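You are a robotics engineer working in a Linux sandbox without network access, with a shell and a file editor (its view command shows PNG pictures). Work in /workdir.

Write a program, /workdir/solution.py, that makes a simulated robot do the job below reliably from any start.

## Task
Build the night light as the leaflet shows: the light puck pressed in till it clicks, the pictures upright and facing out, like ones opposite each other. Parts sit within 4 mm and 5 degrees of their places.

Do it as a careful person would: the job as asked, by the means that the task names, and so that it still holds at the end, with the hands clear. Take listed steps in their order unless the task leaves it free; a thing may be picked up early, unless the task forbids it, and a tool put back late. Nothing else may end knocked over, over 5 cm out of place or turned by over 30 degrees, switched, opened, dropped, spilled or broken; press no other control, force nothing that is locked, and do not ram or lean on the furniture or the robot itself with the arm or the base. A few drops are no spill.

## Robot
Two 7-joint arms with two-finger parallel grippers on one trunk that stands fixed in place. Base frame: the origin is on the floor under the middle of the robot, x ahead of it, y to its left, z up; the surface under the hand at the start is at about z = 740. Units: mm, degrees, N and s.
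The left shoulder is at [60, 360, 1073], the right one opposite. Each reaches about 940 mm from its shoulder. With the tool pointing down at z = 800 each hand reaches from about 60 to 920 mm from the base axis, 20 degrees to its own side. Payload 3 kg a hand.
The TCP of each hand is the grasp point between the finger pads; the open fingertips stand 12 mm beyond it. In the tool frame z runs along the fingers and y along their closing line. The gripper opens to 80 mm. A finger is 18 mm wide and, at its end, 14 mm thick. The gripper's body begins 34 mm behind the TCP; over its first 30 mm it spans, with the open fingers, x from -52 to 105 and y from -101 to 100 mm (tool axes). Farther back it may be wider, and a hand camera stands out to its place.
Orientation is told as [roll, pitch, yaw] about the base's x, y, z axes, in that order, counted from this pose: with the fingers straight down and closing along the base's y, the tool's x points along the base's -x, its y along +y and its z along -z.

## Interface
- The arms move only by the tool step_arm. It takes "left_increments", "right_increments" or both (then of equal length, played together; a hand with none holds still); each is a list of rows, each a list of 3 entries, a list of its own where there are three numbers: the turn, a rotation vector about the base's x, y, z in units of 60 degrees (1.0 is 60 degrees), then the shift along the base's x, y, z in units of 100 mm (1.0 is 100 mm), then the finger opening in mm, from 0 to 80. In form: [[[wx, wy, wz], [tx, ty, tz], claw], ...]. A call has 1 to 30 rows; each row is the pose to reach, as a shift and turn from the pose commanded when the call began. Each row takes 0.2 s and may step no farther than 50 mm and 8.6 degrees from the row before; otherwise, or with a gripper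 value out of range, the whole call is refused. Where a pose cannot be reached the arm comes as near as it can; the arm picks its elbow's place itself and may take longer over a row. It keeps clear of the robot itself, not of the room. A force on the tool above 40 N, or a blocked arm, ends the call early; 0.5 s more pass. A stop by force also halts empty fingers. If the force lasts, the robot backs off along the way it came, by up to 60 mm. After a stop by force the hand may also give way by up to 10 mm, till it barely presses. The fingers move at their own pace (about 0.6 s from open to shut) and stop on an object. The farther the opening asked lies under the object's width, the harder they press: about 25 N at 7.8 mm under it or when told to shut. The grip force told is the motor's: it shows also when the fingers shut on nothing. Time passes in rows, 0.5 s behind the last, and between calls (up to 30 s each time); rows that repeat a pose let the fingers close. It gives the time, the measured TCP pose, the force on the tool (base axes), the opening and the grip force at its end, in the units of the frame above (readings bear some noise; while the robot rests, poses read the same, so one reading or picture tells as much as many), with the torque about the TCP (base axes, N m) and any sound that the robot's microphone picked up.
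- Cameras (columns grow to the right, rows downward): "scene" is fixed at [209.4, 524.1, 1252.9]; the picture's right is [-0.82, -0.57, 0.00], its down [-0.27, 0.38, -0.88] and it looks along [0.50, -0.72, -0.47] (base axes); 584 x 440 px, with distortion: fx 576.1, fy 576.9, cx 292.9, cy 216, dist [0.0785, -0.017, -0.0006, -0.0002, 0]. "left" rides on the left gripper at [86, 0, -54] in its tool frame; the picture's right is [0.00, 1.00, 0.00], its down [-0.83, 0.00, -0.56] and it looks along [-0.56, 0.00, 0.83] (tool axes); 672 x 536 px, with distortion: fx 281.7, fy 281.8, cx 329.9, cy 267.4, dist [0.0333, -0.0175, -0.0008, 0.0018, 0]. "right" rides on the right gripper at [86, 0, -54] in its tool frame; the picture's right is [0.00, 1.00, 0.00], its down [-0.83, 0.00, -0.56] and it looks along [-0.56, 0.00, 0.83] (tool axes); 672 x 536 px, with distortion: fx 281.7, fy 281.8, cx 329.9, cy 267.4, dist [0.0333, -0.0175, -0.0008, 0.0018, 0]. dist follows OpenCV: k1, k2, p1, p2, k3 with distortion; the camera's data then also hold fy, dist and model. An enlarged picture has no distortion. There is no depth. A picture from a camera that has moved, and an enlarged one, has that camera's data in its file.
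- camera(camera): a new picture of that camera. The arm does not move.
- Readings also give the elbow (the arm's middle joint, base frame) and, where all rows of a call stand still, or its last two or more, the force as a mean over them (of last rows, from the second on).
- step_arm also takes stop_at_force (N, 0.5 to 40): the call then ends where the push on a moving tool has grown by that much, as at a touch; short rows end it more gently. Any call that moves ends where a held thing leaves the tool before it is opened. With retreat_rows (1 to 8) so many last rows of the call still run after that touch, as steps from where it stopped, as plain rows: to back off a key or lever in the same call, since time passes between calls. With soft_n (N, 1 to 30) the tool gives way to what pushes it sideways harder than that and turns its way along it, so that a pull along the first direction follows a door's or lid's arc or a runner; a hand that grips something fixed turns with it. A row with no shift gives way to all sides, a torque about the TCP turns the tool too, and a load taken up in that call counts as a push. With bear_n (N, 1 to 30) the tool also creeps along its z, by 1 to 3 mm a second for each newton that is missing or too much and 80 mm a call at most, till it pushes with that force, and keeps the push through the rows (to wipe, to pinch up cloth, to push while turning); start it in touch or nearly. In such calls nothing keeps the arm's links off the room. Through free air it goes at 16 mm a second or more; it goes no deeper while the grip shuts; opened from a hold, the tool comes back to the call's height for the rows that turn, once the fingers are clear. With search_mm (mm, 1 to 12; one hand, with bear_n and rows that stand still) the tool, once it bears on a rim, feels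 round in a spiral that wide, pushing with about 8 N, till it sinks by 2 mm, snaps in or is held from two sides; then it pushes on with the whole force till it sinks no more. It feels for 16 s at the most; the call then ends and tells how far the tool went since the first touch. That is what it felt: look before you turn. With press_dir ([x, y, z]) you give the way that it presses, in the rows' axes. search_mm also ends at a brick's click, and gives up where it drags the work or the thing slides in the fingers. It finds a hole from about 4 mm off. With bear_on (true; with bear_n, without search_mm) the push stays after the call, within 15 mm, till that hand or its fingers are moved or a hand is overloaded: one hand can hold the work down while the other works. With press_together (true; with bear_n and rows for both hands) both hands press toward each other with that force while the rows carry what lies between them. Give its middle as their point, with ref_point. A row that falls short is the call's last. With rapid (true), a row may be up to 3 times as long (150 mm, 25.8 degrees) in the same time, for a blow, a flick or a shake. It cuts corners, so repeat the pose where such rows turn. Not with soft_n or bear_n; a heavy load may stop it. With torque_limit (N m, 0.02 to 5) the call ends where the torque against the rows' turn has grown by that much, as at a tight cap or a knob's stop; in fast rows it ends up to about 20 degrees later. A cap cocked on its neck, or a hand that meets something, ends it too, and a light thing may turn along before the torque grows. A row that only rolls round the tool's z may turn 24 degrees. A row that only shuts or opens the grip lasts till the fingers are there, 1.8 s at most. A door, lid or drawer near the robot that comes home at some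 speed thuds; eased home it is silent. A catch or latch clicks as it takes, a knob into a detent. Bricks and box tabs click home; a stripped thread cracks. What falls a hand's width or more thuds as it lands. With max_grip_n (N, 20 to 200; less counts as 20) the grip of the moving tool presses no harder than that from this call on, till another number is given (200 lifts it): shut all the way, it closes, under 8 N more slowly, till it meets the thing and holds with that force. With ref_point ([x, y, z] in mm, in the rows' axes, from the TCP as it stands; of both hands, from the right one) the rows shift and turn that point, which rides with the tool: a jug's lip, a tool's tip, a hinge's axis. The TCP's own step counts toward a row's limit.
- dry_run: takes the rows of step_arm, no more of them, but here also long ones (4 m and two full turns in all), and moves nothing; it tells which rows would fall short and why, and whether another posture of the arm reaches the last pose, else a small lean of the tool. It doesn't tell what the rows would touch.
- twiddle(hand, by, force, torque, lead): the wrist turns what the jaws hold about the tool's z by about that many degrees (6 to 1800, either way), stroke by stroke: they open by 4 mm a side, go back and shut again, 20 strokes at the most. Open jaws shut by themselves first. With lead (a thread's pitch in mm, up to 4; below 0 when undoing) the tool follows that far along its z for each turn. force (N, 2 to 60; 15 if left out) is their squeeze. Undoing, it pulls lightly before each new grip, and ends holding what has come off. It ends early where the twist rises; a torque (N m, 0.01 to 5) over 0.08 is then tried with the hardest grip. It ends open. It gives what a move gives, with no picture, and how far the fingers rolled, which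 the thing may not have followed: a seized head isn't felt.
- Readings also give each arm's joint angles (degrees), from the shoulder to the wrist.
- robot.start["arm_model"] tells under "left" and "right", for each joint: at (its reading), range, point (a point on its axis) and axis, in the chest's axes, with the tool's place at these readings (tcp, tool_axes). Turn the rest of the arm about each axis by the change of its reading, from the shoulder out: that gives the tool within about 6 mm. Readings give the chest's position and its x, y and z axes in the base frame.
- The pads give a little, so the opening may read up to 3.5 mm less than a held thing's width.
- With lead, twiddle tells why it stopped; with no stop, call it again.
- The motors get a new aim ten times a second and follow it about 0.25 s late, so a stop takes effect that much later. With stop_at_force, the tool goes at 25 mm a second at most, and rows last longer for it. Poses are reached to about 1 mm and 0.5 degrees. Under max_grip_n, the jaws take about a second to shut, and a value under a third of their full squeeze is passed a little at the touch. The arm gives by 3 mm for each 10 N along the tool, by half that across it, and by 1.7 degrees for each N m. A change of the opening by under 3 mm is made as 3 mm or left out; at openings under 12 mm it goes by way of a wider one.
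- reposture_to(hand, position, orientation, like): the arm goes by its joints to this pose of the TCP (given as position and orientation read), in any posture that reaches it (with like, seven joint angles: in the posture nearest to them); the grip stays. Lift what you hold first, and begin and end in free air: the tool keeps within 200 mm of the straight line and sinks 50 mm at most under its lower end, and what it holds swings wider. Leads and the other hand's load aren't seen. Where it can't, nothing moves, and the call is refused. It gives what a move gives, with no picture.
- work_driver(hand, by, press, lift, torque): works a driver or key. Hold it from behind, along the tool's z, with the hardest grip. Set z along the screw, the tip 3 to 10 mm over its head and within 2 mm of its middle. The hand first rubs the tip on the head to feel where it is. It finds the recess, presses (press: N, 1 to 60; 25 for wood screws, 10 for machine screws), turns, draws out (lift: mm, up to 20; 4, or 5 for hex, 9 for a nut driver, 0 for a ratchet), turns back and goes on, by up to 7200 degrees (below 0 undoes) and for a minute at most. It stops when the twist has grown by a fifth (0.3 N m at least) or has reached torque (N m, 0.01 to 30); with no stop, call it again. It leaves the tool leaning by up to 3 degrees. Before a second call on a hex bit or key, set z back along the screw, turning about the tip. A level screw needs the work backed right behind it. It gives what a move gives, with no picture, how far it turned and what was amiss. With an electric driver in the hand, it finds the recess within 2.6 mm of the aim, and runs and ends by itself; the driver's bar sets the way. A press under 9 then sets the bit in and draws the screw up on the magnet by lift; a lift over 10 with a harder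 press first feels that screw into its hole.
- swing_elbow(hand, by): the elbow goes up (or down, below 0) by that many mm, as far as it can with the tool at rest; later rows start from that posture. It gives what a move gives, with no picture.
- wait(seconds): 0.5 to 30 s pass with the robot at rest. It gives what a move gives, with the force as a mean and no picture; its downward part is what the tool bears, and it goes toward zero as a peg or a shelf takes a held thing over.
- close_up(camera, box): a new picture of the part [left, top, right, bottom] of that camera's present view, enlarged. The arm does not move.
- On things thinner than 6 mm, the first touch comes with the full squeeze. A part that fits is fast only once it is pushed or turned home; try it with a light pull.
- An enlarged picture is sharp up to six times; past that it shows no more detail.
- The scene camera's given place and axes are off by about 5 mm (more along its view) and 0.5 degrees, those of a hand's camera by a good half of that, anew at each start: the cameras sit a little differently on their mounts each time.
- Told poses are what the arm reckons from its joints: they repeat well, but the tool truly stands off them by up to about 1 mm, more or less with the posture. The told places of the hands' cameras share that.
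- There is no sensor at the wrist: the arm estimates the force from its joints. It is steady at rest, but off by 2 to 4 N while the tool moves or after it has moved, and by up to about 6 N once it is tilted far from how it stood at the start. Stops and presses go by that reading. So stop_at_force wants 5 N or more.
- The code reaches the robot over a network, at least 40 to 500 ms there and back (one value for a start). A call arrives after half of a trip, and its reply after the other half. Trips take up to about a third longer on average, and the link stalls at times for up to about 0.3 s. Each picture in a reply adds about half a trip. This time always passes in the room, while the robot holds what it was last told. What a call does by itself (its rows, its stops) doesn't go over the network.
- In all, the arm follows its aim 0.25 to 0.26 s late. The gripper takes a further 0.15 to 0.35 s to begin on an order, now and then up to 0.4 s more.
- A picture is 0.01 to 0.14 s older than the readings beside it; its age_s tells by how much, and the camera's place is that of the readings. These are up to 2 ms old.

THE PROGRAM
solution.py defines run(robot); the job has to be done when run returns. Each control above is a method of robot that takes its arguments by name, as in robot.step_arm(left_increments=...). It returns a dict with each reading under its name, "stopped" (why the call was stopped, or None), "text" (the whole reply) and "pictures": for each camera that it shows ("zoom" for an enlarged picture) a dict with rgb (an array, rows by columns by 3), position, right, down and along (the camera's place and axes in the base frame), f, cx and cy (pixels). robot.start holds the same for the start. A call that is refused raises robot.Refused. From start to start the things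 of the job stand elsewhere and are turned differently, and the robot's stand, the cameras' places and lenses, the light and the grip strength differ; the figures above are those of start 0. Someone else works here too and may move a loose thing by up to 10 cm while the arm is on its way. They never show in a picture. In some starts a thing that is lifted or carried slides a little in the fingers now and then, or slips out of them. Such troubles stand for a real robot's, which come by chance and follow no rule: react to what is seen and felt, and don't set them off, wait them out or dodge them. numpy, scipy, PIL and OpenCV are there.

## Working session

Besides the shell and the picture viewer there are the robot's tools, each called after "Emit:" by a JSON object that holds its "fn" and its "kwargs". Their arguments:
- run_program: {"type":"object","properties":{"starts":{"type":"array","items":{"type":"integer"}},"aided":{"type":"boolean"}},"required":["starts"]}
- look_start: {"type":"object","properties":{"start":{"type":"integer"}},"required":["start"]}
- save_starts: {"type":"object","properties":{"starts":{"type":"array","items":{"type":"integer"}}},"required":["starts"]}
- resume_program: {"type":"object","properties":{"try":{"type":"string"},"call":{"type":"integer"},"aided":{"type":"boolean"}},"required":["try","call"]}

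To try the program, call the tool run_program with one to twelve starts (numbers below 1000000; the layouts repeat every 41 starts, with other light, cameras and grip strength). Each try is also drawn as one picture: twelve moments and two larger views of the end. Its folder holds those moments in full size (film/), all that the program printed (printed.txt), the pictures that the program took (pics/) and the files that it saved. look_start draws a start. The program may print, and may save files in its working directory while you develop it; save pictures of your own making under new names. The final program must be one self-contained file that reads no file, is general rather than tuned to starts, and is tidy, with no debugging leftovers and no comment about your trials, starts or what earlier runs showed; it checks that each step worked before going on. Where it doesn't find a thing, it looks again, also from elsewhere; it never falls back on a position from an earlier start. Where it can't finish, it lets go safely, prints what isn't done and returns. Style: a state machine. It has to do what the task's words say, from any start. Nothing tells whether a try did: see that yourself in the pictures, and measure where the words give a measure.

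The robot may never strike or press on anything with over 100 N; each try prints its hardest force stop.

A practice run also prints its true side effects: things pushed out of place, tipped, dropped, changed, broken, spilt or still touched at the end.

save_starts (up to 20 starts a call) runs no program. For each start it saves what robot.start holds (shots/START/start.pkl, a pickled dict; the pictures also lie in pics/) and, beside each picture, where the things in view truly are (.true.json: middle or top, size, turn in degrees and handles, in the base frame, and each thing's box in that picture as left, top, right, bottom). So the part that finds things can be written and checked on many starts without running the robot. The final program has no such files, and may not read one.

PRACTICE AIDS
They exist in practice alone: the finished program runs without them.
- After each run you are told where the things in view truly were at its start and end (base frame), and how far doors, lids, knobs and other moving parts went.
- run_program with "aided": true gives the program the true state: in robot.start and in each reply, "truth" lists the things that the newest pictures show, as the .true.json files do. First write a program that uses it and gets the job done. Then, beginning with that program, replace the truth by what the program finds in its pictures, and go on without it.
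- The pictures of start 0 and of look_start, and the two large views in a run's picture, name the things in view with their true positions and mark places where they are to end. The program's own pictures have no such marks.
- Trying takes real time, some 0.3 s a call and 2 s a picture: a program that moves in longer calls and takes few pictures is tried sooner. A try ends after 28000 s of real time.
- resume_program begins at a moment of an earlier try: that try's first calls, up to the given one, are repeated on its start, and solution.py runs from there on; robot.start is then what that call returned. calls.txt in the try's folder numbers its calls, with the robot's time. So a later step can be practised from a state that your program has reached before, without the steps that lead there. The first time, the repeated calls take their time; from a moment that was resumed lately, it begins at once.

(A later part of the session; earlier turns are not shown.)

```bash
cd /workdir && cat src/60_job.py
```

```text
# ---------------------------------------------------------------------------
# The parts
# ---------------------------------------------------------------------------

@dataclasses.dataclass(frozen=True)
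class Kind:
    shape: Shape
    side: str           # the hand that fits it
    period: float       # turning it by this much about its z changes nothing; 0 for a round part
    grip_yaws: range    # ways to turn the hand for a grip
    grip_height: float  # of the TCP above its foot
    claw: float         # opening on the way to it
    width: float        # opening while it is held
    squeeze: float
    entry: float        # how far above its seat it first meets its mate

    @property
    def overhang(self):
        """How far it reaches above the TCP."""
        return self.shape.corners[:, 2].max() - self.grip_height


PUCK_KIND = Kind(PUCK, "left", 0, range(0, 360, 15), 31.5, 32, 12.5, 40, RECESS_DEPTH)
DIFFUSER_KIND = Kind(DIFFUSER, "left", 0, range(0, 360, 15), 28, 46, 28.5, 25, 16)
POST_KIND = Kind(POST, "left", 90, range(0, 360, 90), 63, 30, 16, 40, TENON_LENGTH)
PANEL_KIND = Kind(PANEL, "right", 360, range(90, 360, 180), 63, 18, 3, 40, POST_LENGTH)
ROOF_KIND = Kind(ROOF, "right", 90, range(0, 360, 90), 45, 40, 20.7, 60, 7)

# How the parts that stand free show on a chart: the height, half sides or radius, and band of their outline.
OUTLINES = {PUCK_KIND: (TRAY_FLOOR + PUCK_TOP, 20, 10), DIFFUSER_KIND: (32, 16, 12), ROOF_KIND: (BASE_TOP, (56, 56), 12)}

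# Seats, in the frame of the base. The panels go round it, each with its picture outward.
PUCK_SEAT = upright((0, 0, BASE_TOP - RECESS_DEPTH))
DIFFUSER_SEAT = shifted(PUCK_SEAT, (0, 0, PUCK_TOP))
POST_SEATS = [upright((x, y, BASE_TOP)) for x, y in HOLES]
PANEL_SEATS = [upright((0, 0, 0), yaw) @ upright((HOLE_OFFSET, 0, BASE_TOP), 180) for yaw in (0, -90, 180, 90)]
ROOF_SEAT = upright((0, 0, BASE_TOP + POST_LENGTH - ROOF_KIND.entry))

SQUARE_YAWS = np.arange(-45, 45, 2)
HALF_TURN = upright((0, 0, 0), 180)


@dataclasses.dataclass(eq=False)
class Thing:
    name: str
    shape: Shape
    frame: np.ndarray = None


@dataclasses.dataclass(eq=False)
class Part(Thing):
    kind: Kind = None
    tray: Thing = None
    slot: np.ndarray = None     # in the frame of the tray, for a part that stands in a rack
    seat: np.ndarray = None     # in the frame of the base
    colour: str = None
    sought: bool = False        # a hand has gone for it, so it may have left its slot
    fitted: bool = False

    @property
    def unread(self):
        """Whether it is a panel whose picture has not been looked at yet."""
        return self.kind is PANEL_KIND and self.colour is None

    @property
    def lying(self):
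        return self.frame is not None and self.frame[2, 2] < 0.8

    @property
    def middle(self):
        return place(self.frame, self.shape.middle)

    def seatings(self, hold):
        """The tool poses, in the frame of the base, that put the part in its seat if it is held like this."""
        return [self.seat @ upright((0, 0, 0), yaw) @ inverse(hold) for yaw in np.arange(0, 360, self.kind.period or 15)]


def outline(shape, frame, margin):
    """Corners of a box round the shape."""
    return place(frame, box(*zip(shape.corners.min(axis=0) - margin, shape.corners.max(axis=0) + margin)))


def gap_between(one, one_frame, other, other_frame):
    into = inverse(other_frame) @ one_frame
    return min(other.gap(place(into, one.skin)), one.gap(place(inverse(into), other.skin)))


def workable(demands, base, spare):
    return all(any(hand.works_at(base @ tool, spare) for tool in tools) for hand, tools in demands)


def read_panel(view, frame, screens):
    """The colour of a panel, and whether the face that the view shows bears a figure."""
    y, z = np.meshgrid(np.arange(-30.0, 31), np.arange(22.0, 76))
    points = place(frame, np.stack([0 * y, y, z], axis=-1))
    rgb = view.sample(view.project(points))
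    seen = view.sees(points.reshape(-1, 3), screens).reshape(y.shape)
    green = cv2.GaussianBlur(rgb[..., 1], (3, 3), 0.7)
    darker = green < 0.8 * ndimage.grey_closing(green, (25, 25))
    return max(("pink", "blue"), key=lambda colour: likeness(colour, rgb)[seen].sum()), darker[seen].mean() > 0.12


# ---------------------------------------------------------------------------
# The job
# ---------------------------------------------------------------------------

class State(enum.Enum):
    SURVEY = enum.auto()
    SEEK = enum.auto()
    MAKE_ROOM = enum.auto()
    NEXT_PART = enum.auto()
    LOCATE = enum.auto()
    GRASP = enum.auto()
    CARRY = enum.auto()
    ALIGN = enum.auto()
    INSERT = enum.auto()
    PRESS = enum.auto()
    CHECK = enum.auto()
    PUT_BACK = enum.auto()
    GIVE_UP = enum.auto()
    WITHDRAW = enum.auto()
    DONE = enum.auto()


class Job:
    """The left hand fits the puck, the diffuser and the posts; then it watches the right hand fit the rest."""

    VISITS = 8
    SURVEY_SPOTS = (((660, 130, 15), (660, -230, 15)), ((700, 200, 0), (700, -130, 0)), ((560, 260, 10), (560, -360, 10)))
    SIDES = ((70, 0), (-20, 30), (-110, 0), (-20, 0), (25, -5), (-65, -5), (-20, -15))

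    def __init__(self, robot):
        self.robot = robot
        self.hands = {side: Hand(robot, side) for side in ("left", "right")}
        self.left, self.right = self.hands.values()
        self.base = Thing("base", BASE)
        beige, green = self.trays = Thing("beige tray", BEIGE_TRAY), Thing("green tray", GREEN_TRAY)
        stock = [("puck", PUCK_KIND, beige, None, PUCK_SEAT), ("diffuser", DIFFUSER_KIND, beige, None, DIFFUSER_SEAT),
                 *[("post", POST_KIND, beige, *spots) for spots in zip(POST_SLOTS, POST_SEATS)],
                 *[("panel", PANEL_KIND, green, *spots) for spots in zip(PANEL_SLOTS, PANEL_SEATS)],
                 ("roof", ROOF_KIND, green, None, ROOF_SEAT)]
        self.parts = [Part(name, kind.shape, None, kind, *rest) for name, kind, *rest in stock]
        self.table_edge = None
        self.hand, self.part = self.left, self.parts[0]
        self.grasp_pose = None      # of the tool, as it takes the part
        self.origin = None          # of the part, as it was taken
        self.hold = None            # of the part, in the tool frame
        self.seat = None            # of the part, once it is in its place
        self.last_touch = None      # where the part was last in the hand or under it
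        self.visits = collections.Counter()

    def run(self):
        after_trouble = {State.GIVE_UP: State.WITHDRAW, State.WITHDRAW: State.DONE}
        state = State.SURVEY
        while state is not State.DONE:
            self.visits[state, self.part] += 1
            if self.visits[state, self.part] > self.VISITS:
                state = State.GIVE_UP
            try:
                state = getattr(self, state.name.lower())()
            except (Trouble, self.robot.Refused) as trouble:
                print(f"{state.name}: {trouble}")
                if state not in (State.SURVEY, State.SEEK):
                    self.last_touch = self.hand.tool[:3, 3]
                state = after_trouble.get(state, State.SURVEY)
        missing = [part.name for part in self.parts if not part.fitted]
        print("Not fitted: " + ", ".join(missing) if missing else "The night light is built.")

    # What is where

    def other(self, hand):
        return self.right if hand is self.left else self.left

    def things(self, *but):
        return [thing for thing in (self.base, *self.trays, *self.parts) if thing.frame is not None and thing not in but]

    def screens(self, *but):
        return [(thing.shape, thing.frame, -0.3) for thing in self.things(*but)]

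    def set_base(self, frame):
        """The base is at this pose, and with it all that is fitted to it."""
        self.base.frame = frame
        for part in self.parts:
            if part.fitted:
                part.frame = frame @ part.seat

    def set_tray(self, tray, frame):
        """The tray is at this pose, and with it the parts that still stand in its rack."""
        tray.frame = frame
        for part in self.parts:
            if part.tray is tray and part.slot is not None and not part.sought:
                part.frame = frame @ part.slot

    def look(self, hand, points=None):
        return hand.look(points, self.other(hand).shapes())

    def fit_base(self, views, span):
        """Finds the base round where it is believed to be; returns the support."""
        frame, support = fit(views, BASE, self.base.frame, (span, span, 0, 0, 0, 2 + span / 4), (2, 2, 0.5, 0, 0, 2),
                             screens=self.screens(self.base))
        if support > 0.6:
            self.set_base(frame)
        return support

    def find_base(self, span):
        if self.fit_base([self.look(self.hand, outline(BASE, self.base.frame, span + 4))], span) <= 0.6:
            raise Trouble("the base is not where it was")

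    def take_stock(self, views):
        """Finds the trays, the base and the parts still to come; returns what is missing."""
        for tray, colour, half in zip(self.trays, ("beige", "green"), ((100, 95), (100, 120))):
            frame, score = Chart(views, TRAY_RIM, colour).best(half, 10, np.arange(-60, 61, 2))
            if score < 0.4:
                return [tray]
            self.set_tray(tray, frame)
        if not self.spot_base(views):
            return [self.base]
        table = Chart(views, 0, "grey").values[:, np.abs(Chart.Y[0] - self.base.frame[1, 3]) < 100].mean(axis=1)
        if self.table_edge is None:
            self.table_edge = Chart.X[np.argmax(ndimage.minimum_filter1d(table, 9, origin=-4) > 0.8), 0]
        held = self.part if self.hand.load else None
        loose = [part for part in self.parts if (part.slot is None or part.sought) and not part.fitted]
        return [part for part in loose if part is not held and not part.lying and not self.spot(part, views)]

    def spot_base(self, views):
        before, begun = self.base.frame, self.parts[0].fitted
        allowed = Chart.within(before, 130, 130) if begun else True
        frame, score = Chart(views, BASE_TOP, "brown").best(
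            (56, 56), 12, SQUARE_YAWS, allowed & ~Chart.within(self.trays[1].frame, 120, 140))
        if not begun:
            self.set_base(frame)
            return score > 0.5
        fits = []
        for guess in (before, upright(frame[:3, 3], yaw_of(before) + wrap(yaw_of(frame) - yaw_of(before), 90))):
            self.set_base(guess)
            fits.append((self.fit_base(views, 12), self.base.frame))
        support, frame = max(fits, key=lambda found: found[0])
        self.set_base(frame if support > 0.6 and (distance(frame, before) > 4 or angle(frame, before) > 3) else before)
        return support > 0.6

    def spot(self, part, views):
        """Finds a part in its slot or its seat, or standing free in its tray or near where it was last seen."""
        guesses = [self.base.frame @ part.seat] if part.sought else []
        if part.slot is not None:
            guesses.append(part.tray.frame @ part.slot)
        if part.kind in OUTLINES:
            allowed = Chart.within(part.tray.frame, 100, 110)
            if part.frame is not None:
                allowed |= Chart.within(upright(part.frame[:3, 3]), 140, 140)
            if part.kind is ROOF_KIND:
                allowed &= ~Chart.within(self.base.frame, 70, 70)
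            height, half, band = OUTLINES[part.kind]
            frame, score = Chart(views, height, part.shape.colour).best(half, band, SQUARE_YAWS if part.kind.period else (0,), allowed)
            if score > 0.45:
                guesses.append(lifted(frame, self.floor_at(frame)))
        turn = 3 if part.kind.period else 0
        fits = [fit(views, part.shape, guess, (5, 5, 0, 0, 0, turn), (3, 3, 0.2, 0, 0, turn), screens=self.screens(part))
                for guess in guesses]
        frame, support = max(fits, key=lambda found: found[1], default=(None, 0.0))
        if support > 0.5:
            part.frame = frame
        return support > 0.5

    def floor_at(self, frame):
        """How far above the table a thing stands at this spot."""
        inside = [np.abs(place(inverse(tray.frame), frame[:3, 3])[:2]) < tray.shape.corners[:, :2].max(axis=0) for tray in self.trays]
        return TRAY_FLOOR * np.all(inside, axis=1).any()

    def shows(self, part, tool):
        """The share of the part that other things leave in view of the camera, from this tool pose."""
        into = inverse(tool)
        screens = [(shape, into @ frame, margin) for shape, frame, margin in self.screens(part)]
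        return self.hand.lens.sees(place(into @ part.frame, part.shape.skin), screens).mean()

    def sight(self, part, spans):
        """Looks closely for the part round where it is believed to stand; returns its pose and the view."""
        turn = 3 if part.kind.period or part.lying else 0
        level, best = inverse(part.frame) @ upright(part.frame[:3, 3]), (0.0, None, None)
        for span in spans:
            if best[0] < 0.8:
                view = self.look(self.hand, outline(part.shape, part.frame, span + 3))
                frame, support = fit([view], part.shape, part.frame, (span, span, 0, 0, 0, turn), (3, 3, 0.2, 0, 0, turn),
                                     level, self.screens(part))
                best = max(best, (support, frame, view), key=lambda found: found[0])
        if best[0] < 0.55:
            raise Trouble(f"the {part.name} is not where it was")
        return best[1:]

    def find_standing(self, part):
        """Finds the part closely, from above its grip if it shows from there; a panel is looked at aslant, to see its face."""
        hand, grip = self.hand, self.choose_grip(part)
        above = lifted(grip, part.kind.overhang + 52)
        if part.kind is PANEL_KIND:
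            above = tool_pose(above[:3, 3], tool_yaw(grip) - wrap(tool_yaw(grip)) / 2)
        spots = [above] + [hand.aimed(part.middle, 230, yaw, 0) for yaw in (0, 45, -45, 90, -90)]
        spots = [spot for spot in spots if hand.reaches(spot, 2) and self.shows(part, spot) > 0.4] or [above]
        self.travel(hand, spots[(self.visits[State.LOCATE, part] - 1) % len(spots)])
        frame, view = self.sight(part, (10, 24))
        if part.slot is not None and distance(frame, part.tray.frame @ part.slot) < 12:
            self.set_tray(part.tray, shifted(part.tray.frame, (*(frame - part.tray.frame @ part.slot)[:2, 3], 0)))
        return frame, view

    def look_round(self, point, span, points=None):
        """Views of a spot on the table from several sides."""
        hand, views = self.hand, []
        spots = [hand.aimed(np.array([*point[:2], TABLE_Z + 30]), span, yaw * hand.sign, pitch) for yaw, pitch in self.SIDES]
        for spot in sorted([spot for spot in spots if hand.reaches(spot, 2)][:4], key=hand.unwrapped_yaw):
            self.travel(hand, spot)
            views.append(self.look(hand, points))
< truncated lines 310-451 >
... -50), (0, 35, -35), range(0, 360, 30)):
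            spot = place(part.tray.frame, (x, y, TRAY_FLOOR + thickness))
            part.frame = shifted(turned(level, middle, (0, 0, turn)), spot - middle)
            tool = part.frame @ inverse(self.hold)
            room = self.clearance([(part.shape, part.frame), *self.hand.shapes(tool, part.kind.claw)], self.part)
            if room > 4 and self.hand.works_at(tool) and self.hand.gets_to(tool) and self.fitting_grip(part) is not None:
                return part.frame
        return self.origin

    def demands(self):
        """For each square part to come: a hand, and tool poses on the base of which it has to reach one.

        The part is to be gripped as straight as it can be. A panel not yet read may face either way and need any seat.
        """
        cases = [part for part in self.parts if part.kind.period and not (part.fitted or part.unread or part.lying)]
        cases += [dataclasses.replace(part, frame=part.frame @ upright((0, 0, 0), turn), seat=seat)
                  for part in self.parts if part.unread for turn in (0, 180) for seat in PANEL_SEATS]
        found = []
        for part in cases:
            hand = self.hands[part.kind.side]
            grips = self.grips(part, hand)
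            axis = part.frame[:3, 2]
            straight = [grip for grip in grips if slant_of(grip, axis) < slant_of(grips[0], axis) + 1]
            sure = [grip for grip in straight if hand.works_at(grip, 10)]
            found.append((hand, [tool for grip in sure or straight for tool in part.seatings(inverse(grip) @ part.frame)]))
        return found

    def handles(self):
        """Ways to hold the base: the thing that is gripped, the tool's pose on the base, and the width of the grip."""
        if not self.parts[0].fitted:
            return [(self.base, upright((0, 0, 0), side) @ tool_pose((0, 37, 28.5 + abs(pitch) / 10), flip, pitch), 35)
                    for pitch in (0, 25, -15) for side in range(0, 360, 90) for flip in (0, 180)]
        return [(part, inverse(self.base.frame) @ grip, part.kind.width)
                for part in self.parts[::-1] if part.fitted for grip in self.grips(part, self.hand)]

    def plan_slide(self, demands):
        """The nearest free spot for the base at which both hands can work all round it, and a handle to bring it there."""
        hand, start = self.hand, self.base.frame
        lamp = [self.base, *[part for part in self.parts if part.fitted]]
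        handles = [(pinch, width) for thing, pinch, width in self.handles() if hand.reaches(lifted(start @ pinch, 80), 5)
                   and self.clearance(hand.shapes(start @ pinch, width + 15), thing) > 2]
        moves = sorted(itertools.product(range(-300, 21, 10), range(-150, 151, 10), range(-36, 37, 6)),
                       key=lambda move: math.hypot(move[0], move[1]) + 1.5 * abs(move[2]))
        for margin, (x, y, turn) in itertools.product((16, 6), moves):
            spot = shifted(start, (x, y, 0)) @ upright((0, 0, 0), turn)
            if place(spot, BASE.corners)[:, 0].min() < self.table_edge + 30 or not workable(demands, spot, margin):
                continue
            way = [between(start, spot, share) for share in np.linspace(0, 1, 6)]
            room = [min(gap_between(BASE, frame, thing.shape, thing.frame) for thing in self.things(*lamp)) for frame in way]
            if room[-1] < margin or min(room) < min(margin / 2, room[0] - 1):
                continue
            for pinch, width in handles:
                if hand.reaches(spot @ pinch) and all(
                        self.clearance(hand.shapes(frame @ pinch, width + 15), *lamp) > 10 for frame in way):
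                    return spot, pinch, width
        raise Trouble("there is no spot for the base that both hands reach")

    # Getting about

    def cruise_height(self, hand, *tools):
        """The height of the TCP at which the hand and its load pass over everything."""
        carried = (self.part,) if hand.load else ()
        top = max((place(thing.frame, thing.shape.corners)[:, 2].max() for thing in self.things(*carried)), default=TABLE_Z + 150)
        corners = np.vstack([shape.corners for shape, _ in hand.shapes()] + [place(self.hold, p.shape.corners) for p in carried])
        return top + 18 + sum(part.kind.overhang for part in carried) - min((corners @ tool[2, :3]).min() for tool in tools)

    def travel(self, hand, goal):
        height = max(self.cruise_height(hand, hand.tool, goal), min(hand.tool[2, 3], goal[2, 3]))
        hand.rise_to(height)
        if goal[2, 3] < height:
            hand.move(lifted(goal, height - goal[2, 3]))
        hand.move(goal)

    def park(self, hand):
        spot = tool_pose((420, 400 * hand.sign, 1060))
        if distance(hand.tool, spot) > 20:
            self.travel(hand, spot)

    def watch(self):
        """The left hand goes to watch the lamp across its corner; for a second attempt it leaves more room."""
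        side = np.clip(135 + wrap(yaw_of(self.base.frame), 90), 105, 165)
        span = 340 + 40 * min(self.visits[State.CARRY, self.part], 2)
        spot = self.left.aimed(place(self.base.frame, (0, 0, 115)), span, side - 180, -33)
        if distance(self.left.tool, spot) > 20:
            self.travel(self.left, spot)

    def step_away(self):
        self.hand.move(lifted(self.hand.tool, self.part.kind.overhang + 18), 10)
        self.hand.open(80)
        self.hand.move(lifted(self.hand.tool, 35))

    def back_off(self, hand):
        """Lifts the hand clear; an empty hand first lets go of anything that it may touch."""
        if not hand.load:
            hand.open(min(80, hand.opening + 8))
        hand.rise_to(TABLE_Z + 200, 20)
        if not hand.load:
            hand.open(80)

    # States

    def survey(self):
        """Looks over the table from above, from more and more spots until everything is found."""
        part, hands, views, missing = self.part, (self.hand, self.other(self.hand)), [], self.trays
        self.back_off(self.hand)
        for count in range(len(self.SURVEY_SPOTS)):
            spots = self.SURVEY_SPOTS[(self.visits[State.SURVEY, part] - 1 + count) % len(self.SURVEY_SPOTS)]
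            for hand in hands:
                x, y, pitch = spots[hand is self.right]
                self.travel(hand, tool_pose((x, y, 1070), 0, pitch))
                if hand.white is None:
                    hand.calibrate()
            if self.left.white is not None and self.right.white is not None:
                views += [self.look(hand) for hand in hands]
                if self.hand.load:
                    part.frame = self.hand.tool @ self.hold
                    for view in views[-2:]:
                        view.hands.append((part.shape, part.frame, 5.0))
                missing = self.take_stock(views)
                if not missing:
                    break
        astray = part.sought and not part.fitted and not self.hand.load
        if any(thing is not part or not astray for thing in missing):
            raise Trouble("not found: " + ", ".join(thing.name for thing in missing))
        return State.SEEK if astray and (missing or part.lying or part.slot is not None) else State.MAKE_ROOM

    def seek(self):
        """Looks from several sides for a part that may have fallen over: first widely, then closely."""
        self.park(self.other(self.hand))
        guess = self.guess_attitude(self.part, self.look_round(self.last_touch, 290))
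        self.part.frame, _ = self.size_up(self.part, guess)
        return State.MAKE_ROOM

    def make_room(self):
        """Slides the base, as little as will do, to where both hands can work all round it."""
        if self.hand.load:
            return State.NEXT_PART if self.visits[State.CARRY, self.part] % 3 else State.PUT_BACK
        demands = self.demands()
        if workable(demands, self.base.frame, 8 if self.visits[State.MAKE_ROOM, self.parts[0]] == 1 else 2):
            return State.NEXT_PART
        hand = self.hand = min(self.hands.values(), key=lambda each: np.linalg.norm(each.shoulder - self.base.frame[:3, 3]))
        self.park(self.other(hand))
        spot, pinch, width = self.plan_slide(demands)
        self.travel(hand, lifted(self.base.frame @ pinch, 80))
        hand.open(width + 15)
        self.find_base(10)
        tool = upright((*self.base.frame[:2, 3], TABLE_Z), yaw_of(self.base.frame)) @ pinch
        hand.settle(lifted(tool, 22))
        self.find_base(2)
        if hand.feel(tool, 8, 2):
            hand.grip(25)
            if abs(hand.opening - width) < 3:
                hand.feel(spot @ pinch, 15, 5)
                moved = hand.tool @ inverse(pinch)
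                self.set_base(upright((*moved[:2, 3], TABLE_Z), yaw_of(moved)))
            hand.open(width + 15)
        hand.move(lifted(hand.tool, 80))
        self.find_base(6)
        return State.MAKE_ROOM

    def next_part(self):
        """Chooses the next part by the leaflet; one that has fallen over comes after its like."""
        waiting = [part for part in self.parts if not part.fitted]
        if not waiting:
            return State.WITHDRAW
        like = [part for part in waiting if part.kind is waiting[0].kind]
        if not self.hand.load:
            self.part = min(like, key=lambda part: part.lying)
        if self.part.kind is POST_KIND:
            self.part.seat = POST_SEATS[-len(like)]
        self.hand = self.hands[self.part.kind.side]
        if self.hand is self.left:
            self.park(self.right)
        else:
            self.watch()
        return State.CARRY if self.hand.load else State.LOCATE

    def locate(self):
        part = self.part
        part.sought = True
        self.hand.open(80)
        part.frame, view = self.size_up(part, part.frame) if part.frame[2, 2] < 0.99 else self.find_standing(part)
        if part.unread:
            self.sort_panel(part, view)
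        self.grasp_pose = self.choose_grip(part)
        return State.GRASP

    def grasp(self):
        part, hand, kind = self.part, self.hand, self.part.kind
        hand.open(kind.claw)
        if angle(hand.tool, self.grasp_pose) > 8 or distance(hand.tool, self.grasp_pose) > kind.overhang + 70:
            self.travel(hand, lifted(self.grasp_pose, kind.overhang + 52))
        hand.move(lifted(self.grasp_pose, kind.overhang + 38))
        hand.settle(lifted(self.grasp_pose, kind.overhang + 18))
        moved = self.shows(part, hand.tool) > 0.4 and distance(self.sight(part, (2,))[0], part.frame) > 4
        if moved or not hand.feel(self.grasp_pose, 8, 4):
            raise Trouble(f"the {part.name} is not between the fingers")
        hand.settle(self.grasp_pose)
        hand.grip(kind.squeeze)
        if abs(hand.opening - kind.width) > 2.2:
            raise Trouble(f"the fingers did not close on the {part.name}")
        hand.load, hand.sounds = hand.opening, ""
        self.origin, self.hold = part.frame, inverse(self.grasp_pose) @ part.frame
        hand.move(lifted(self.grasp_pose, 24), 8)
        return State.CARRY

    def carry(self):
        kind, tool = self.part.kind, self.placing(self.part, self.hold)
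        if tool is None:
            return State.PUT_BACK
        self.travel(self.hand, lifted(tool, kind.entry + kind.overhang + 18))
        return State.ALIGN

    def align(self):
        """Brings the part just above its seat, until the pictures confirm that it is there."""
        part, hover = self.part, self.part.kind.entry + 5
        for _ in range(5):
            self.measure()
            self.hand.settle(lifted(self.seat, hover) @ inverse(self.hold), 8)
            if distance(part.frame, lifted(self.seat, hover)) < 1.5:
                return State.INSERT
        raise Trouble(f"the {part.name} would not line up")

    def insert(self):
        """Lowers the part by feel, and lets go only if it stops at the depth of its seat."""
        part, hand = self.part, self.hand
        tool = self.seat @ inverse(self.hold)
        entered = hand.feel(lifted(tool, max(part.kind.entry - 5, 1)), 8, 1.5)
        if entered and part.kind.entry > 10:
            entered = hand.feel(lifted(tool, 3), 10, 4)
        if entered:
            hand.feel(lifted(tool, -4), 8, 1.0)
        if hand.tool[2, 3] - tool[2, 3] > (4.5 if part.kind is PUCK_KIND else 2.5):
            hand.move(lifted(tool, part.kind.entry + 8), 8)
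            return State.ALIGN
        hand.open(part.kind.width + 8)
        part.frame = self.seat
        return State.PRESS if part.kind is PUCK_KIND else State.CHECK

    def press(self):
        """Presses on the puck with a fingertip on each side of its light, harder and harder until it clicks."""
        hand = self.hand
        tool = tool_pose(place(self.seat, (0, 0, PUCK_TOP + 12)), tool_yaw(hand.tool))
        hand.move(lifted(hand.tool, 8), 8)
        hand.settle(lifted(tool, 5))
        for depth in range(3, 40, 3):
            if "snap" in hand.sounds or not hand.try_move(lifted(tool, -depth), 1.5):
                break
        self.part.fitted = "snap" in hand.sounds
        hand.move(lifted(tool, 5), 8)
        if not self.part.fitted:
            raise Trouble("the puck did not click")
        self.step_away()
        return State.NEXT_PART

    def check(self):
        """Looks whether the part sits in its seat; if it stands off, it is taken again."""
        part = self.part
        self.step_away()
        if self.hand is self.right:
            self.find_base(4)
        seat, views = self.view_seat()
        sideways, turn = (0 if part.kind is PANEL_KIND else 1), (2 if part.kind.period else 0)
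        doubt, screens = (2, 2 * sideways, 2, 1, 1, turn), self.screens(part)
        frame, support = clearly_best([refine(views, part.shape, seat, doubt, screens=screens),
                                       fit(views, part.shape, lifted(seat, 6), (3, 3 * sideways, 9, 0, 0, 0), doubt, screens=screens)])
        if support < 0.55 or distance(frame, seat) > 3.5 or angle(frame, seat) > 4:
            raise Trouble(f"the {part.name} does not sit in its seat")
        part.fitted, part.frame = True, seat
        return State.NEXT_PART

    def put_back(self):
        """Lowers the held part by feel to where it was taken from or, if it was lying, to a handier place."""
        if self.origin[2, 2] < 0.8:
            self.origin = self.resting_place()
        tool = self.origin @ inverse(self.hold)
        self.travel(self.hand, lifted(tool, 24))
        self.hand.feel(lifted(tool, -2), 8, 1.5)
        self.hand.open(self.part.kind.width + 8)
        self.part.frame, self.last_touch = self.origin, tool[:3, 3]
        return State.SURVEY

    def give_up(self):
        if self.hand.load:
            self.put_back()
        return State.WITHDRAW

    def withdraw(self):
        for hand in (self.hand, self.other(self.hand)):
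            self.back_off(hand)
            self.park(hand)
        return State.DONE


def run(robot):
    Job(robot).run()
```

```bash
cd /workdir && sed -n 305,456p src/60_job.py
```

```text
        hand, views = self.hand, []
        spots = [hand.aimed(np.array([*point[:2], TABLE_Z + 30]), span, yaw * hand.sign, pitch) for yaw, pitch in self.SIDES]
        for spot in sorted([spot for spot in spots if hand.reaches(spot, 2)][:4], key=hand.unwrapped_yaw):
            self.travel(hand, spot)
            views.append(self.look(hand, points))
        if not views:
            raise Trouble(f"the {hand.side} hand cannot look there")
        return views

    def guess_attitude(self, part, views):
        """The likeliest pose of a part that may lie anyhow round where it was last touched."""
        others = self.screens(part, *self.trays, *([] if part.kind is ROOF_KIND else [self.base]))
        twins = [screen for screen in others if screen[0].colour == part.shape.colour]
        cloud = Cloud(views, self.last_touch, part.shape.colour, twins, others)
        guesses = [frame for frame, score in (cloud.best(part.shape, radius) for radius in (30, 100, 210)) if score > 0.08]
        return clearly_best([refine(views, part.shape, frame, (5, 5, 5, 8, 8, 8), pose(part.shape.middle),
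                                    self.screens(part), (3, 2, 1.4, 1, 1)) for frame in [part.frame] + guesses])[0]

    def size_up(self, part, guess):
        """Looks closely, from several sides, at a part that may lie anyhow; returns its pose and a view."""
        shape, pivot, screens, fits = part.shape, pose(part.shape.middle), self.screens(part), []
        views = self.look_round(place(guess, shape.middle), 260, outline(shape, guess, 20))
        for flip, spin in itertools.product((0, 180), set(part.kind.period * np.arange(4) / 4)):
            way = guess @ pivot @ pose(turn=(flip, 0, 0)) @ upright((0, 0, 0), spin) @ inverse(pivot)
            way = search(views, shape, way, (5, 5, 16, 0, 0, 0), pivot, screens)
            fits.append(refine(views, shape, way, (3, 3, 3, 4, 4, 8), pivot, screens, (1.4, 1, 0.7, 0.7, 0.5)))
        frame, support = max(fits, key=lambda found: found[1] - angle(found[0], part.frame) / 6000)
        if support < 0.7:
            raise Trouble(f"the {part.name} was not made out")
        return frame, views[0]

    def sort_panel(self, panel, view):
        """Reads which way the panel faces, and gives it the seat opposite its like or beside the first panel."""
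        colour, figure = read_panel(view, panel.frame, self.screens(panel))
        colours = [each.colour for each in self.parts if each.colour] + [colour]
        if colours.count(colour) > 2:
            raise Trouble("the panel's colour was not made out")
        if figure != (place(inverse(panel.frame), view.frame[:3, 3])[0] < 0):
            panel.frame, panel.slot = panel.frame @ HALF_TURN, panel.slot @ HALF_TURN
        panel.colour, panel.seat = colour, PANEL_SEATS[(colour != colours[0]) + 2 * (colours.count(colour) - 1)]

    def view_seat(self):
        """The seat's pose and views of the part, taken from the same spot so that the arm's own errors cancel."""
        part = self.part
        if self.hand is self.left:
            self.find_base(5)
            return self.base.frame @ part.seat, [self.look(self.hand, outline(part.shape, part.frame, 5))]
        seat = self.base.frame @ part.seat
        posts, frame = (GATE, seat) if part.kind is PANEL_KIND else (CORNER_POSTS, lifted(self.base.frame, BASE_TOP))
        points = np.vstack([outline(posts, frame, 6), outline(part.shape, part.frame, 6)])
        own, watching = self.look(self.right, points), self.look(self.left, points)
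        screens = self.screens(*[each for each in self.parts if each.kind is POST_KIND])
        seen, support = frame, 1.0
        if part.kind is PANEL_KIND:
            seen, support = fit([own], posts, frame, (4, 4, 0, 0, 0, 2), (2, 2, 0.5, 0, 0, 2), screens=screens)
        watched, second = fit([watching], posts, seen, (5, 5, 3, 0, 0, 0), (2, 2, 2, 0, 0, 0.3), screens=screens)
        if min(support, second) < 0.55:
            raise Trouble("the posts are not where they were")
        watching.frame = seen @ inverse(watched) @ watching.frame
        return seen @ inverse(frame) @ seat, [own, watching]

    def measure(self):
        """Finds the seat, and how the part lies in the fingers."""
        part, hand = self.part, self.hand
        part.frame = hand.tool @ self.hold
        seat, views = self.view_seat()
        doubt, slide = (3, 1, 3, 0.5, 3, 2 if part.kind.period else 0), part.kind.overhang / 2 + 5

        def fit_held(slip, spans):
            return fit(views, part.shape, hand.tool @ slip @ self.hold, spans, doubt, inverse(self.hold), self.screens(part))

        found = clearly_best([fit_held(pose(), (4, 0, 4, 0, 4, 0)), fit_held(pose((0, 0, slide)), (8, 0, slide + 3, 0, 0, 0))])
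        for turn in [(0, 0, 0)] + [turn for by in (7, -7, 14, -14) for turn in ((0, by, 0), (0, 0, by))]:
            if found[1] < 0.78:
                found = clearly_best([found, fit_held(pose((0, 0, slide), turn), (12, 0, slide + 3, 0, 4, 0))])
        if found[1] < 0.55:
            raise Trouble(f"the {part.name} was not made out in the fingers")
        part.frame, self.hold = found[0], inverse(hand.tool) @ found[0]
        turn = wrap(yaw_of(part.frame) - yaw_of(seat))
        self.seat = seat @ upright((0, 0, 0), turn - wrap(turn, part.kind.period) if part.kind.period else turn)

    # Planning

    def clearance(self, solids, *but):
        """The least gap between these (shape, frame) pairs and the table or anything on it."""
        least = 30.0
        for shape, frame in solids:
            least = min(least, place(frame, shape.corners)[:, 2].min() - TABLE_Z + 5)
            for thing in self.things(*but):
                if distance(frame, thing.frame) < 300:
                    least = min(least, gap_between(shape, frame, thing.shape, thing.frame))
        return least

    def roomiest(self, options, opening, *but):
        """The first of the tool poses that leaves the hand room on its way down, else the one with the most, else None.

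        A tight pose is better than one with more slant.
        """
        hand, best, most = self.hand, None, 1.0
        for tool in options:
            if most > 2.5 and slant_of(tool) > slant_of(best) + 5:
                break
            room = self.clearance([solid for rise in (0, 25, 50) for solid in hand.shapes(lifted(tool, rise), opening)], *but)
            if room > most and hand.gets_to(tool):
                best, most = tool, room
            if most > 5:
                break
        return best

    def grips(self, part, hand, pitches=(0, -14, 14, -26, 26), drops=(0,)):
        """Tool poses within the hand's reach that grip the part, so far below its usual spot; the handiest first."""
        kind, tools = part.kind, []
        for pitch, drop, yaw in itertools.product(pitches, drops, kind.grip_yaws):
            tool = part.frame @ tool_pose((0, 0, kind.grip_height + min(abs(pitch), 26) / 14 - drop), yaw, pitch)
            sunk = TABLE_Z + self.floor_at(tool) + 1.5 - place(tool, finger_pads(kind.claw).corners)[:, 2].min()
            if slant_of(tool) < 50 and abs(tool[2, 1]) < 0.2:
                tools.append(lifted(tool, max(sunk, 0)))
        return sorted(filter(hand.works_at, tools), key=lambda tool: hand.awkwardness(tool, part.frame[:3, 2]))

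    def placing(self, part, hold):
        """The handiest tool pose that puts the part, held like this, in its seat; None if there is none."""
        tools = filter(self.hand.works_at, [self.base.frame @ tool for tool in part.seatings(hold)])
        return self.roomiest(sorted(tools, key=self.hand.awkwardness), part.kind.claw, part, self.part)

    def fitting_grip(self, part):
        """The handiest grip with which the part can be fitted; None if there is none."""
        grips = self.grips(part, self.hand, (-14, -26, -45, -55)) if part.lying else self.grips(part, self.hand)
        useful = (grip for grip in grips if self.placing(part, inverse(grip) @ part.frame) is not None)
        return self.roomiest(useful, part.kind.claw, part, self.part)

    def choose_grip(self, part):
        """A grip for fitting the part or, if it lies badly, for moving it."""
        grip = self.fitting_grip(part)
        if grip is None and part.lying:
            grips = self.grips(part, self.hand, (90, -90, 70, -70, 110, -110, 135, -135), (0, part.kind.grip_height / 3))
            grip = self.roomiest(sorted(grips, key=self.hand.awkwardness), part.kind.claw, part)
        if grip is None:
            raise Trouble(f"the {self.hand.side} hand has no way to get at the {part.name}")
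        return grip

    def resting_place(self):
        """Where to lay down a part that was found lying, so that it can be taken again with a grip for fitting it."""
        part, axis = dataclasses.replace(self.part, frame=self.origin), self.origin[:3, 2]
        middle = part.middle
        level = turned(self.origin, middle, math.degrees(math.asin(axis[2])) * unit(np.cross(UP, axis)))
        thickness = middle[2] - place(level, part.shape.corners)[:, 2].min()
        for x, y, turn in itertools.product((-28, -50), (0, 35, -35), range(0, 360, 30)):
            spot = place(part.tray.frame, (x, y, TRAY_FLOOR + thickness))
            part.frame = shifted(turned(level, middle, (0, 0, turn)), spot - middle)
            tool = part.frame @ inverse(self.hold)
            room = self.clearance([(part.shape, part.frame), *self.hand.shapes(tool, part.kind.claw)], self.part)
            if room > 4 and self.hand.works_at(tool) and self.hand.gets_to(tool) and self.fitting_grip(part) is not None:
```

```bash
cd /workdir && cat src/10_geometry.py src/20_shapes.py src/50_hand.py
```

```text
import collections
import dataclasses
import enum
import functools
import itertools
import math

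import cv2
import numpy as np
from scipy import ndimage
from scipy.spatial import ConvexHull
from scipy.spatial.transform import Rotation

# ---------------------------------------------------------------------------
# Poses (4 x 4 matrices; millimetres and degrees)
# ---------------------------------------------------------------------------

UP = np.array([0.0, 0.0, 1.0])


def pose(position=(0, 0, 0), turn=(0, 0, 0)):
    """The pose with this position and rotation vector."""
    matrix = np.eye(4)
    matrix[:3, :3] = Rotation.from_rotvec(np.array(turn, float), degrees=True).as_matrix()
    matrix[:3, 3] = position
    return matrix


def upright(position, yaw=0.0):
    return pose(position, (0, 0, yaw))


def inverse(frame):
    return np.linalg.inv(frame)


def place(frame, points):
    return np.asarray(points, float) @ frame[:3, :3].T + frame[:3, 3]


def shifted(frame, shift):
    """The frame moved along the robot's axes."""
    moved = frame.copy()
    moved[:3, 3] += shift
    return moved


def lifted(frame, height):
    return shifted(frame, (0, 0, height))


def turned(frame, point, turn):
    """The frame turned about this point, which like the turn is given in the robot's axes."""
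    return pose(point, turn) @ shifted(frame, -point)


def turn_between(start, end):
    return Rotation.from_matrix(end[:3, :3] @ start[:3, :3].T).as_rotvec(degrees=True)


def distance(one, other):
    return float(np.linalg.norm(one[:3, 3] - other[:3, 3]))


def angle(one, other):
    return float(np.linalg.norm(turn_between(one, other)))


def between(start, end, share):
    frame = pose(turn=share * turn_between(start, end)) @ start
    frame[:3, 3] = start[:3, 3] + share * (end[:3, 3] - start[:3, 3])
    return frame


def bearing(vector):
    return math.degrees(math.atan2(vector[1], vector[0]))


def yaw_of(frame):
    return bearing(frame[:3, 0])


def wrap(degrees, period=360.0):
    return (degrees + period / 2) % period - period / 2


def unit(vectors):
    return vectors / np.maximum(np.linalg.norm(vectors, axis=-1, keepdims=True), 1e-9)


FINGERS_DOWN = pose(turn=(0, 180, 0))


def tool_pose(position, yaw=0.0, pitch=0.0):
    """Fingers down. At yaw 0 the camera is on the robot's side; pitch above 0 raises it."""
    return upright(position, yaw) @ pose(turn=(0, pitch, 0)) @ FINGERS_DOWN


def tool_yaw(tool):
    return wrap(bearing(tool[:3, 1]) - 90)


def slant_of(tool, axis=UP):
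    return math.degrees(math.acos(np.clip(-tool[:3, 2] @ axis, -1, 1)))

# ---------------------------------------------------------------------------
# Shapes: unions of convex solids, for fitting to pictures and for clearance
# ---------------------------------------------------------------------------

def box(x, y, z):
    """Corners of a box; each argument is a range, or a half width about zero."""
    spans = [span if np.ndim(span) else (-span, span) for span in (x, y, z)]
    return np.array(list(itertools.product(*spans)), float)


def ring(radius, z, count=36):
    turns = np.arange(count) * 2 * np.pi / count
    return np.column_stack([radius * np.cos(turns), radius * np.sin(turns), np.full(count, z)])


def lathe(*profile):
    return np.vstack([ring(radius, z) for radius, z in profile])


def square(x, y, half, z):
    return np.array([(x + i * half, y + j * half, z) for i, j in ((1, 1), (-1, 1), (-1, -1), (1, -1))])


def rims(*loops):
    """Marks round openings in a top face."""
    return [(a, b, UP) for loop in loops for a, b in zip(loop, np.roll(loop, 1, axis=0))]


def grooves(half, length):
    """Marks along a groove in each side of a square bar."""
    mouths = [np.array([(half, y, 0), (half, y, length), (1, 0, 0)]) for y in (-2, 2)]
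    return [place(upright((0, 0, 0), yaw), mouth) for yaw in range(0, 360, 90) for mouth in mouths]


class Shape:
    """Convex solids given by their corners, and marks: lines on their faces, each as two ends and a normal."""

    def __init__(self, *solids, marks=(), colour=None, pitch=1.5):
        self.colour = colour
        self.solids = solids
        self.corners = np.vstack(solids)
        self.middle = (self.corners.min(axis=0) + self.corners.max(axis=0)) / 2
        self.planes = []
        lines = []
        for corners in solids:
            hull = ConvexHull(corners)
            self.planes.append(np.unique(hull.equations.round(5), axis=0))
            normals = hull.equations[:, :3]
            for face, k in itertools.product(range(len(normals)), range(3)):
                other = hull.neighbors[face, k]
                if face < other and normals[face] @ normals[other] < 0.99999:
                    ends = corners[np.delete(hull.simplices[face], k)]
                    lines.append((*ends, normals[face], normals[other], normals[face] @ normals[other] < 0.8))
        lines += [(a, b, normal, normal, True) for a, b, normal in marks]
        samples = []
        for a, b, first, second, sharp in lines:
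            count = max(1, int(np.linalg.norm(b - a) / pitch))
            samples += [(a + (b - a) * (k + 0.5) / count, unit(b - a), first, second, sharp) for k in range(count)]
        self.points, self.along, self.first, self.second, self.sharp = map(np.array, zip(*samples))
        self.skin = self.points[np.unique((self.points / 5).round(), axis=0, return_index=True)[1]]

    def hides(self, eye, points, margin):
        """Which points the shape, grown by the margin, hides from the eye (all in its own frame)."""
        hidden = np.zeros(len(points), bool)
        for planes in self.planes:
            outside = planes[:, :3] @ eye + planes[:, 3] - margin
            rate = (points - eye) @ planes[:, :3].T
            rate[np.abs(rate) < 1e-9] = 1e-9
            crossing = -outside / rate
            enter = np.where(rate < 0, crossing, 0).max(axis=1)
            leave = np.where(rate > 0, crossing, 1).min(axis=1)
            hidden |= np.maximum(enter, 0) < np.minimum(leave, 1)
        return hidden

    def gap(self, points):
        """How far the points (in its own frame) stay outside the shape, at the least."""
        return min((points @ planes[:, :3].T + planes[:, 3]).max(axis=1).min() for planes in self.planes)


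def tray(half_x, half_y, rack):
    walls = [box(side * np.array([half_x - 5, half_x]), half_y, (0, TRAY_RIM)) for side in (1, -1)]
    walls += [box(half_x, side * np.array([half_y - 5, half_y]), (0, TRAY_RIM)) for side in (1, -1)]
    return Shape(rack, *walls, pitch=5.0)


TABLE_Z = 740.0
TRAY_FLOOR, TRAY_RIM, POST_RACK_TOP = 4.0, 12.0, 18.0
BASE_TOP, RECESS_DEPTH, HOLE_OFFSET = 20.0, 6.0, 44.0
POST_LENGTH, TENON_LENGTH = 85.0, 13.0
PANEL_HEIGHT = 83.0
PUCK_TOP = 18.0
HOLES = HOLE_OFFSET * np.array([(1, -1), (1, 1), (-1, -1), (-1, 1)])

# A part's frame is at the middle of its foot, z up; a post's foot is its shoulder.
# A panel's picture looks along its -x. A tray's x points away from the robot.
BASE = Shape(box(56, 56, (0, BASE_TOP)), colour="brown", pitch=1.2,
             marks=rims(ring(20.6, BASE_TOP, 72), *[square(x, y, 4.6, BASE_TOP) for x, y in HOLES]))
PUCK = Shape(lathe((19, 0), (20, 1), (20, 17), (19, PUCK_TOP)), lathe((6.5, 10), (6.5, 31), (4.5, 34)), colour="white")
DIFFUSER = Shape(lathe((14, 0), (14, 28)), lathe((13.5, 14), (15, 28), (12, 40), (5, 52), (0.3, 56)), colour="yellow")
POST = Shape(np.vstack([box(8, 8, (0, POST_LENGTH - 1.5)), square(0, 0, 7, POST_LENGTH)]),
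             np.vstack([box(4, 4, (1.5 - TENON_LENGTH, 5)), square(0, 0, 3, -TENON_LENGTH)]),
             marks=grooves(8, POST_LENGTH - 1.5), colour="black", pitch=1.0)
PANEL = Shape(box(1.5, 39, (0, PANEL_HEIGHT)), colour="pastel", pitch=1.0)
ROOF = Shape(np.vstack([box(56.5, 56.5, (0, 10)), square(0, 0, 12, 27)]),
             lathe((7, 32), (10.5, 35), (10.5, 47.5), (8, 49)), colour="brown")
BEIGE_TRAY = tray(100, 95, box((43, 67), 81, (0, POST_RACK_TOP)))
GREEN_TRAY = tray(100, 120, box(80, (19, 113), (0, 22)))


def posts_at(*spots):
    return Shape(*[POST.solids[0] + (x, y, 0) for x, y in spots], colour="black", pitch=1.0)


GATE = posts_at((0, HOLE_OFFSET), (0, -HOLE_OFFSET))
CORNER_POSTS = posts_at(*HOLES)

POST_SLOTS = [upright((55, y, POST_RACK_TOP)) for y in (-66, -22, 22, 66)]
PANEL_SLOTS = [upright((x, 66, TRAY_FLOOR)) for x in (-69, -23, 23, 69)]


@functools.lru_cache(maxsize=None)
def gripper_shape(opening):
    """The gripper's body and fingers, in the tool frame."""
    solids = [box(21, 101, (-105, -34))]
    for side in (1, -1):
        inner = opening / 2
        solids.append(box(9, side * (inner + np.array([0, 14.3])), (-5.5, 12)))
        solids.append(np.vstack([box(9, side * (inner + np.array([8, 15.5])), (-6, -5.5)),
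                                 box(11, side * (inner + np.array([10.5, 27])), (-34, -22))]))
    return Shape(*solids, pitch=6.0)


@functools.lru_cache(maxsize=None)
def finger_pads(opening):
    pads = [np.vstack([box(half, side * (opening / 2 + np.array([0, 9.5])), (-5.2, tip))
                       for half, tip in ((8.7, 9), (7.7, 11), (5.7, 12))]) for side in (1, -1)]
    return Shape(*pads, colour="black", pitch=0.7)


CAMERA_AND_WRIST = Shape(box((68, 105), 14, (-72, -35)), box((-55, -20), 26, (-95, -50)), box(46, 46, (-220, -105)),
                         np.vstack([box((70, 75), 7, (-68, -56)), box((20, 25), 7, (-100, -84))]), pitch=6.0)

# ---------------------------------------------------------------------------
# One arm with its gripper and camera
# ---------------------------------------------------------------------------

class Trouble(Exception):
    """A step did not go as it should."""


class Hand:
    ROW_TURN, ROWS_PER_CALL = 7.5, 20
    GIVE = 0.35     # how far the arm yields to a newton
    FLANGE, WRIST_OFFSET, ARM_LENGTH = 207.0, 88.0, 719.0

    def __init__(self, robot, side):
        self.robot, self.side = robot, side
        self.sign = 1 if side == "left" else -1
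        self.shoulder = np.array([60.0, 360.0 * self.sign, 1073.0])
        self.roll_range = robot.start["arm_model"][side]["range"][6]
        self.sounds = ""
        self.read(robot.start)
        self.claw = 80.0
        self.load = None
        picture = robot.start["pictures"][side]
        told = pose(picture["position"])
        told[:3, :3] = Rotation.from_matrix(np.column_stack([picture[k] for k in ("right", "down", "along")])).as_matrix()
        self.mount = inverse(self.tool) @ told
        self.lens = View(picture, self.mount)
        self.white = None

    def read(self, reply):
        turn = Rotation.from_euler("xyz", reply[self.side + "_orientation"], degrees=True)
        self.tool = pose(reply[self.side + "_position"], turn.as_rotvec(degrees=True)) @ FINGERS_DOWN
        self.aim = self.tool
        self.opening = reply[self.side + "_opening"]
        self.force = np.array(reply[self.side + "_force"])
        self.sounds += reply.get("heard") or ""

    def shapes(self, tool=None, opening=None):
        tool = self.tool if tool is None else tool
        return [(gripper_shape(round(self.opening if opening is None else opening)), tool), (CAMERA_AND_WRIST, tool)]

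    def unwrapped_yaw(self, tool):
        middle = self.sign * np.mean(self.roll_range) + bearing(tool[:3, 3] - self.shoulder)
        return middle + wrap(tool_yaw(tool) - middle)

    def reaches(self, tool, spare=10.0):
        """Whether the arm is long enough for the pose, and its last joint turns far enough."""
        x, y, z = place(inverse(tool), self.shoulder)
        stretch = math.hypot(math.hypot(x, y) - self.WRIST_OFFSET, z + self.FLANGE)
        roll = self.sign * (self.unwrapped_yaw(tool) - bearing(tool[:3, 3] - self.shoulder))
        roll_left = min(roll - self.roll_range[0], self.roll_range[1] - roll)
        return stretch < self.ARM_LENGTH - spare and roll_left > 7 + spare / 2

    def works_at(self, tool, spare=2.0):
        """Whether the hand reaches the pose, and can come down to it from above."""
        return self.reaches(tool, spare) and self.reaches(lifted(tool, 120), spare)

    def awkwardness(self, tool, axis=UP):
        """Grows as the fingers leave this axis and as the hand turns from its easiest heading."""
        return 20 * slant_of(tool, axis) + abs(wrap(tool_yaw(tool) - (-20 if self.side == "left" else 60)))

    def aimed(self, point, span, yaw, pitch):
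        """The tool pose, turned like this, from which the camera looks at the point from so far away."""
        tool = tool_pose((0, 0, 0), yaw, pitch)
        return shifted(tool, point - place(tool @ self.mount, (0, 0, span)))

    def path(self, goal, pace):
        """Poses on the straight line to the goal, turning the way that the last joint allows."""
        first, last = self.unwrapped_yaw(self.aim), self.unwrapped_yaw(goal)
        start = self.aim.copy()
        start[:3, :3] = (pose(turn=(0, 0, last - first)) @ self.aim)[:3, :3]
        turning = math.hypot(last - first, angle(start, goal)) + 0.2 * min(abs(last - first), angle(start, goal))
        count = math.ceil(max(distance(start, goal) / pace, turning / self.ROW_TURN, 1))
        poses = []
        for share in np.arange(1, count + 1) / count:
            frame = between(start, goal, share)
            frame[:3, :3] = pose(turn=(0, 0, (first - last) * (1 - share)))[:3, :3] @ frame[:3, :3]
            poses.append(frame)
        return poses

    def rows(self, poses):
        rows = [[(turn_between(self.aim, frame) / 60).tolist(), ((frame - self.aim)[:3, 3] / 100).tolist(), self.claw]
                for frame in poses]
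        return {self.side + "_increments": rows}

    def gets_to(self, tool):
        """Whether the joints allow a steeply slanted pose, which only the robot can tell."""
        if slant_of(tool) < 30:
            return True
        poses = self.path(lifted(tool, 120), 40)[::-3][::-1] + [tool]
        return "would fall short" not in self.robot.dry_run(**self.rows(poses))["text"]

    def send(self, poses, **options):
        """Plays the poses in one call; returns whether it ended early."""
        reply = self.robot.step_arm(**self.rows(poses), **options)
        self.read(reply)
        stopped = bool(reply["stopped"]) or "out of reach" in reply["text"]
        if not stopped and distance(self.tool, poses[-1]) > 2:
            self.aim = poses[-1]
        if self.load is not None and self.opening < self.load - max(1.5, 0.25 * self.load):
            self.load = None
            raise Trouble(f"the {self.side} hand lost its part")
        return stopped

    def try_move(self, goal, pace=40.0, **options):
        """Goes straight to the goal; returns False where something stopped the hand."""
        for _ in range(12):
            poses = self.path(goal, pace)
            if self.send(poses[:self.ROWS_PER_CALL], **options):
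                return False
            if len(poses) <= self.ROWS_PER_CALL:
                return True
        return False

    def move(self, goal, pace=40.0):
        if not self.try_move(goal, pace):
            self.send([self.tool] * 4)
            raise Trouble(f"the {self.side} hand was stopped on its way")
        if distance(self.tool, goal) > 15 or angle(self.tool, goal) > 6:
            raise Trouble(f"the {self.side} hand fell short")

    def settle(self, goal, pace=40.0):
        """Moves, then takes out what the arm's readings say is left."""
        self.move(goal, pace)
        for _ in range(3):
            if distance(self.tool, goal) < 0.8 and angle(self.tool, goal) < 0.5:
                break
            self.send([goal, goal])

    def feel(self, goal, force, pace):
        """Moves until the push has grown by this force; returns whether it got all the way."""
        return self.try_move(goal, pace, stop_at_force=force) and distance(self.tool, goal) < self.GIVE * force

    def rise_to(self, height, pace=40.0):
        if self.tool[2, 3] < height - 2:
            self.move(lifted(self.tool, height - self.tool[2, 3]), pace)

    def open(self, claw):
        self.load, self.claw = None, float(claw)
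        if abs(self.opening - claw) > 1.5:
            self.send([self.tool] * 3)

    def grip(self, force):
        self.claw = 0.0
        self.send([self.tool] * 5, max_grip_n=force)

    def calibrate(self):
        """Takes the white from the table and the camera's true place from the finger pads that it sees."""
        picture = self.robot.camera(camera=self.side)["pictures"][self.side]
        white = table_white(picture)
        view = View(picture, self.mount, white)
        pads, along_view = finger_pads(self.opening), self.mount.copy()
        frame = search([view], pads, np.eye(4), (7, 7, 12, 0, 0, 0), along_view, steps=21)
        frame, support = refine([view], pads, frame, (5, 5, 5, 0, 0, 1), along_view)
        if support > 0.6:
            self.mount = self.lens.frame = inverse(frame) @ self.mount
            self.white = white

    def look(self, points=None, others=()):
        """A view from the hand's camera, enlarged to these points if any are given."""
        if points is None:
            picture = self.robot.camera(camera=self.side)["pictures"][self.side]
        else:
            size = np.array(self.lens.rgb.shape[1::-1], float)
            pixels = np.clip(self.lens.project(place(inverse(self.tool), points)), 0, size)
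            low, high = pixels.min(axis=0), pixels.max(axis=0)
            half = size / 2 * np.clip(((high - low) / size).max(), 1 / 6, 1)
            middle = np.clip((low + high) / 2, half, size - half)
            window = [int(value) for value in (*(middle - half), *(middle + half))]
            picture = self.robot.close_up(camera=self.side, box=window)["pictures"]["zoom"]
        hands = [(gripper_shape(round(self.opening)), self.tool, 0.4)] + [(*solid, 3.0) for solid in others]
        return View(picture, self.tool @ self.mount, self.white, hands)
```

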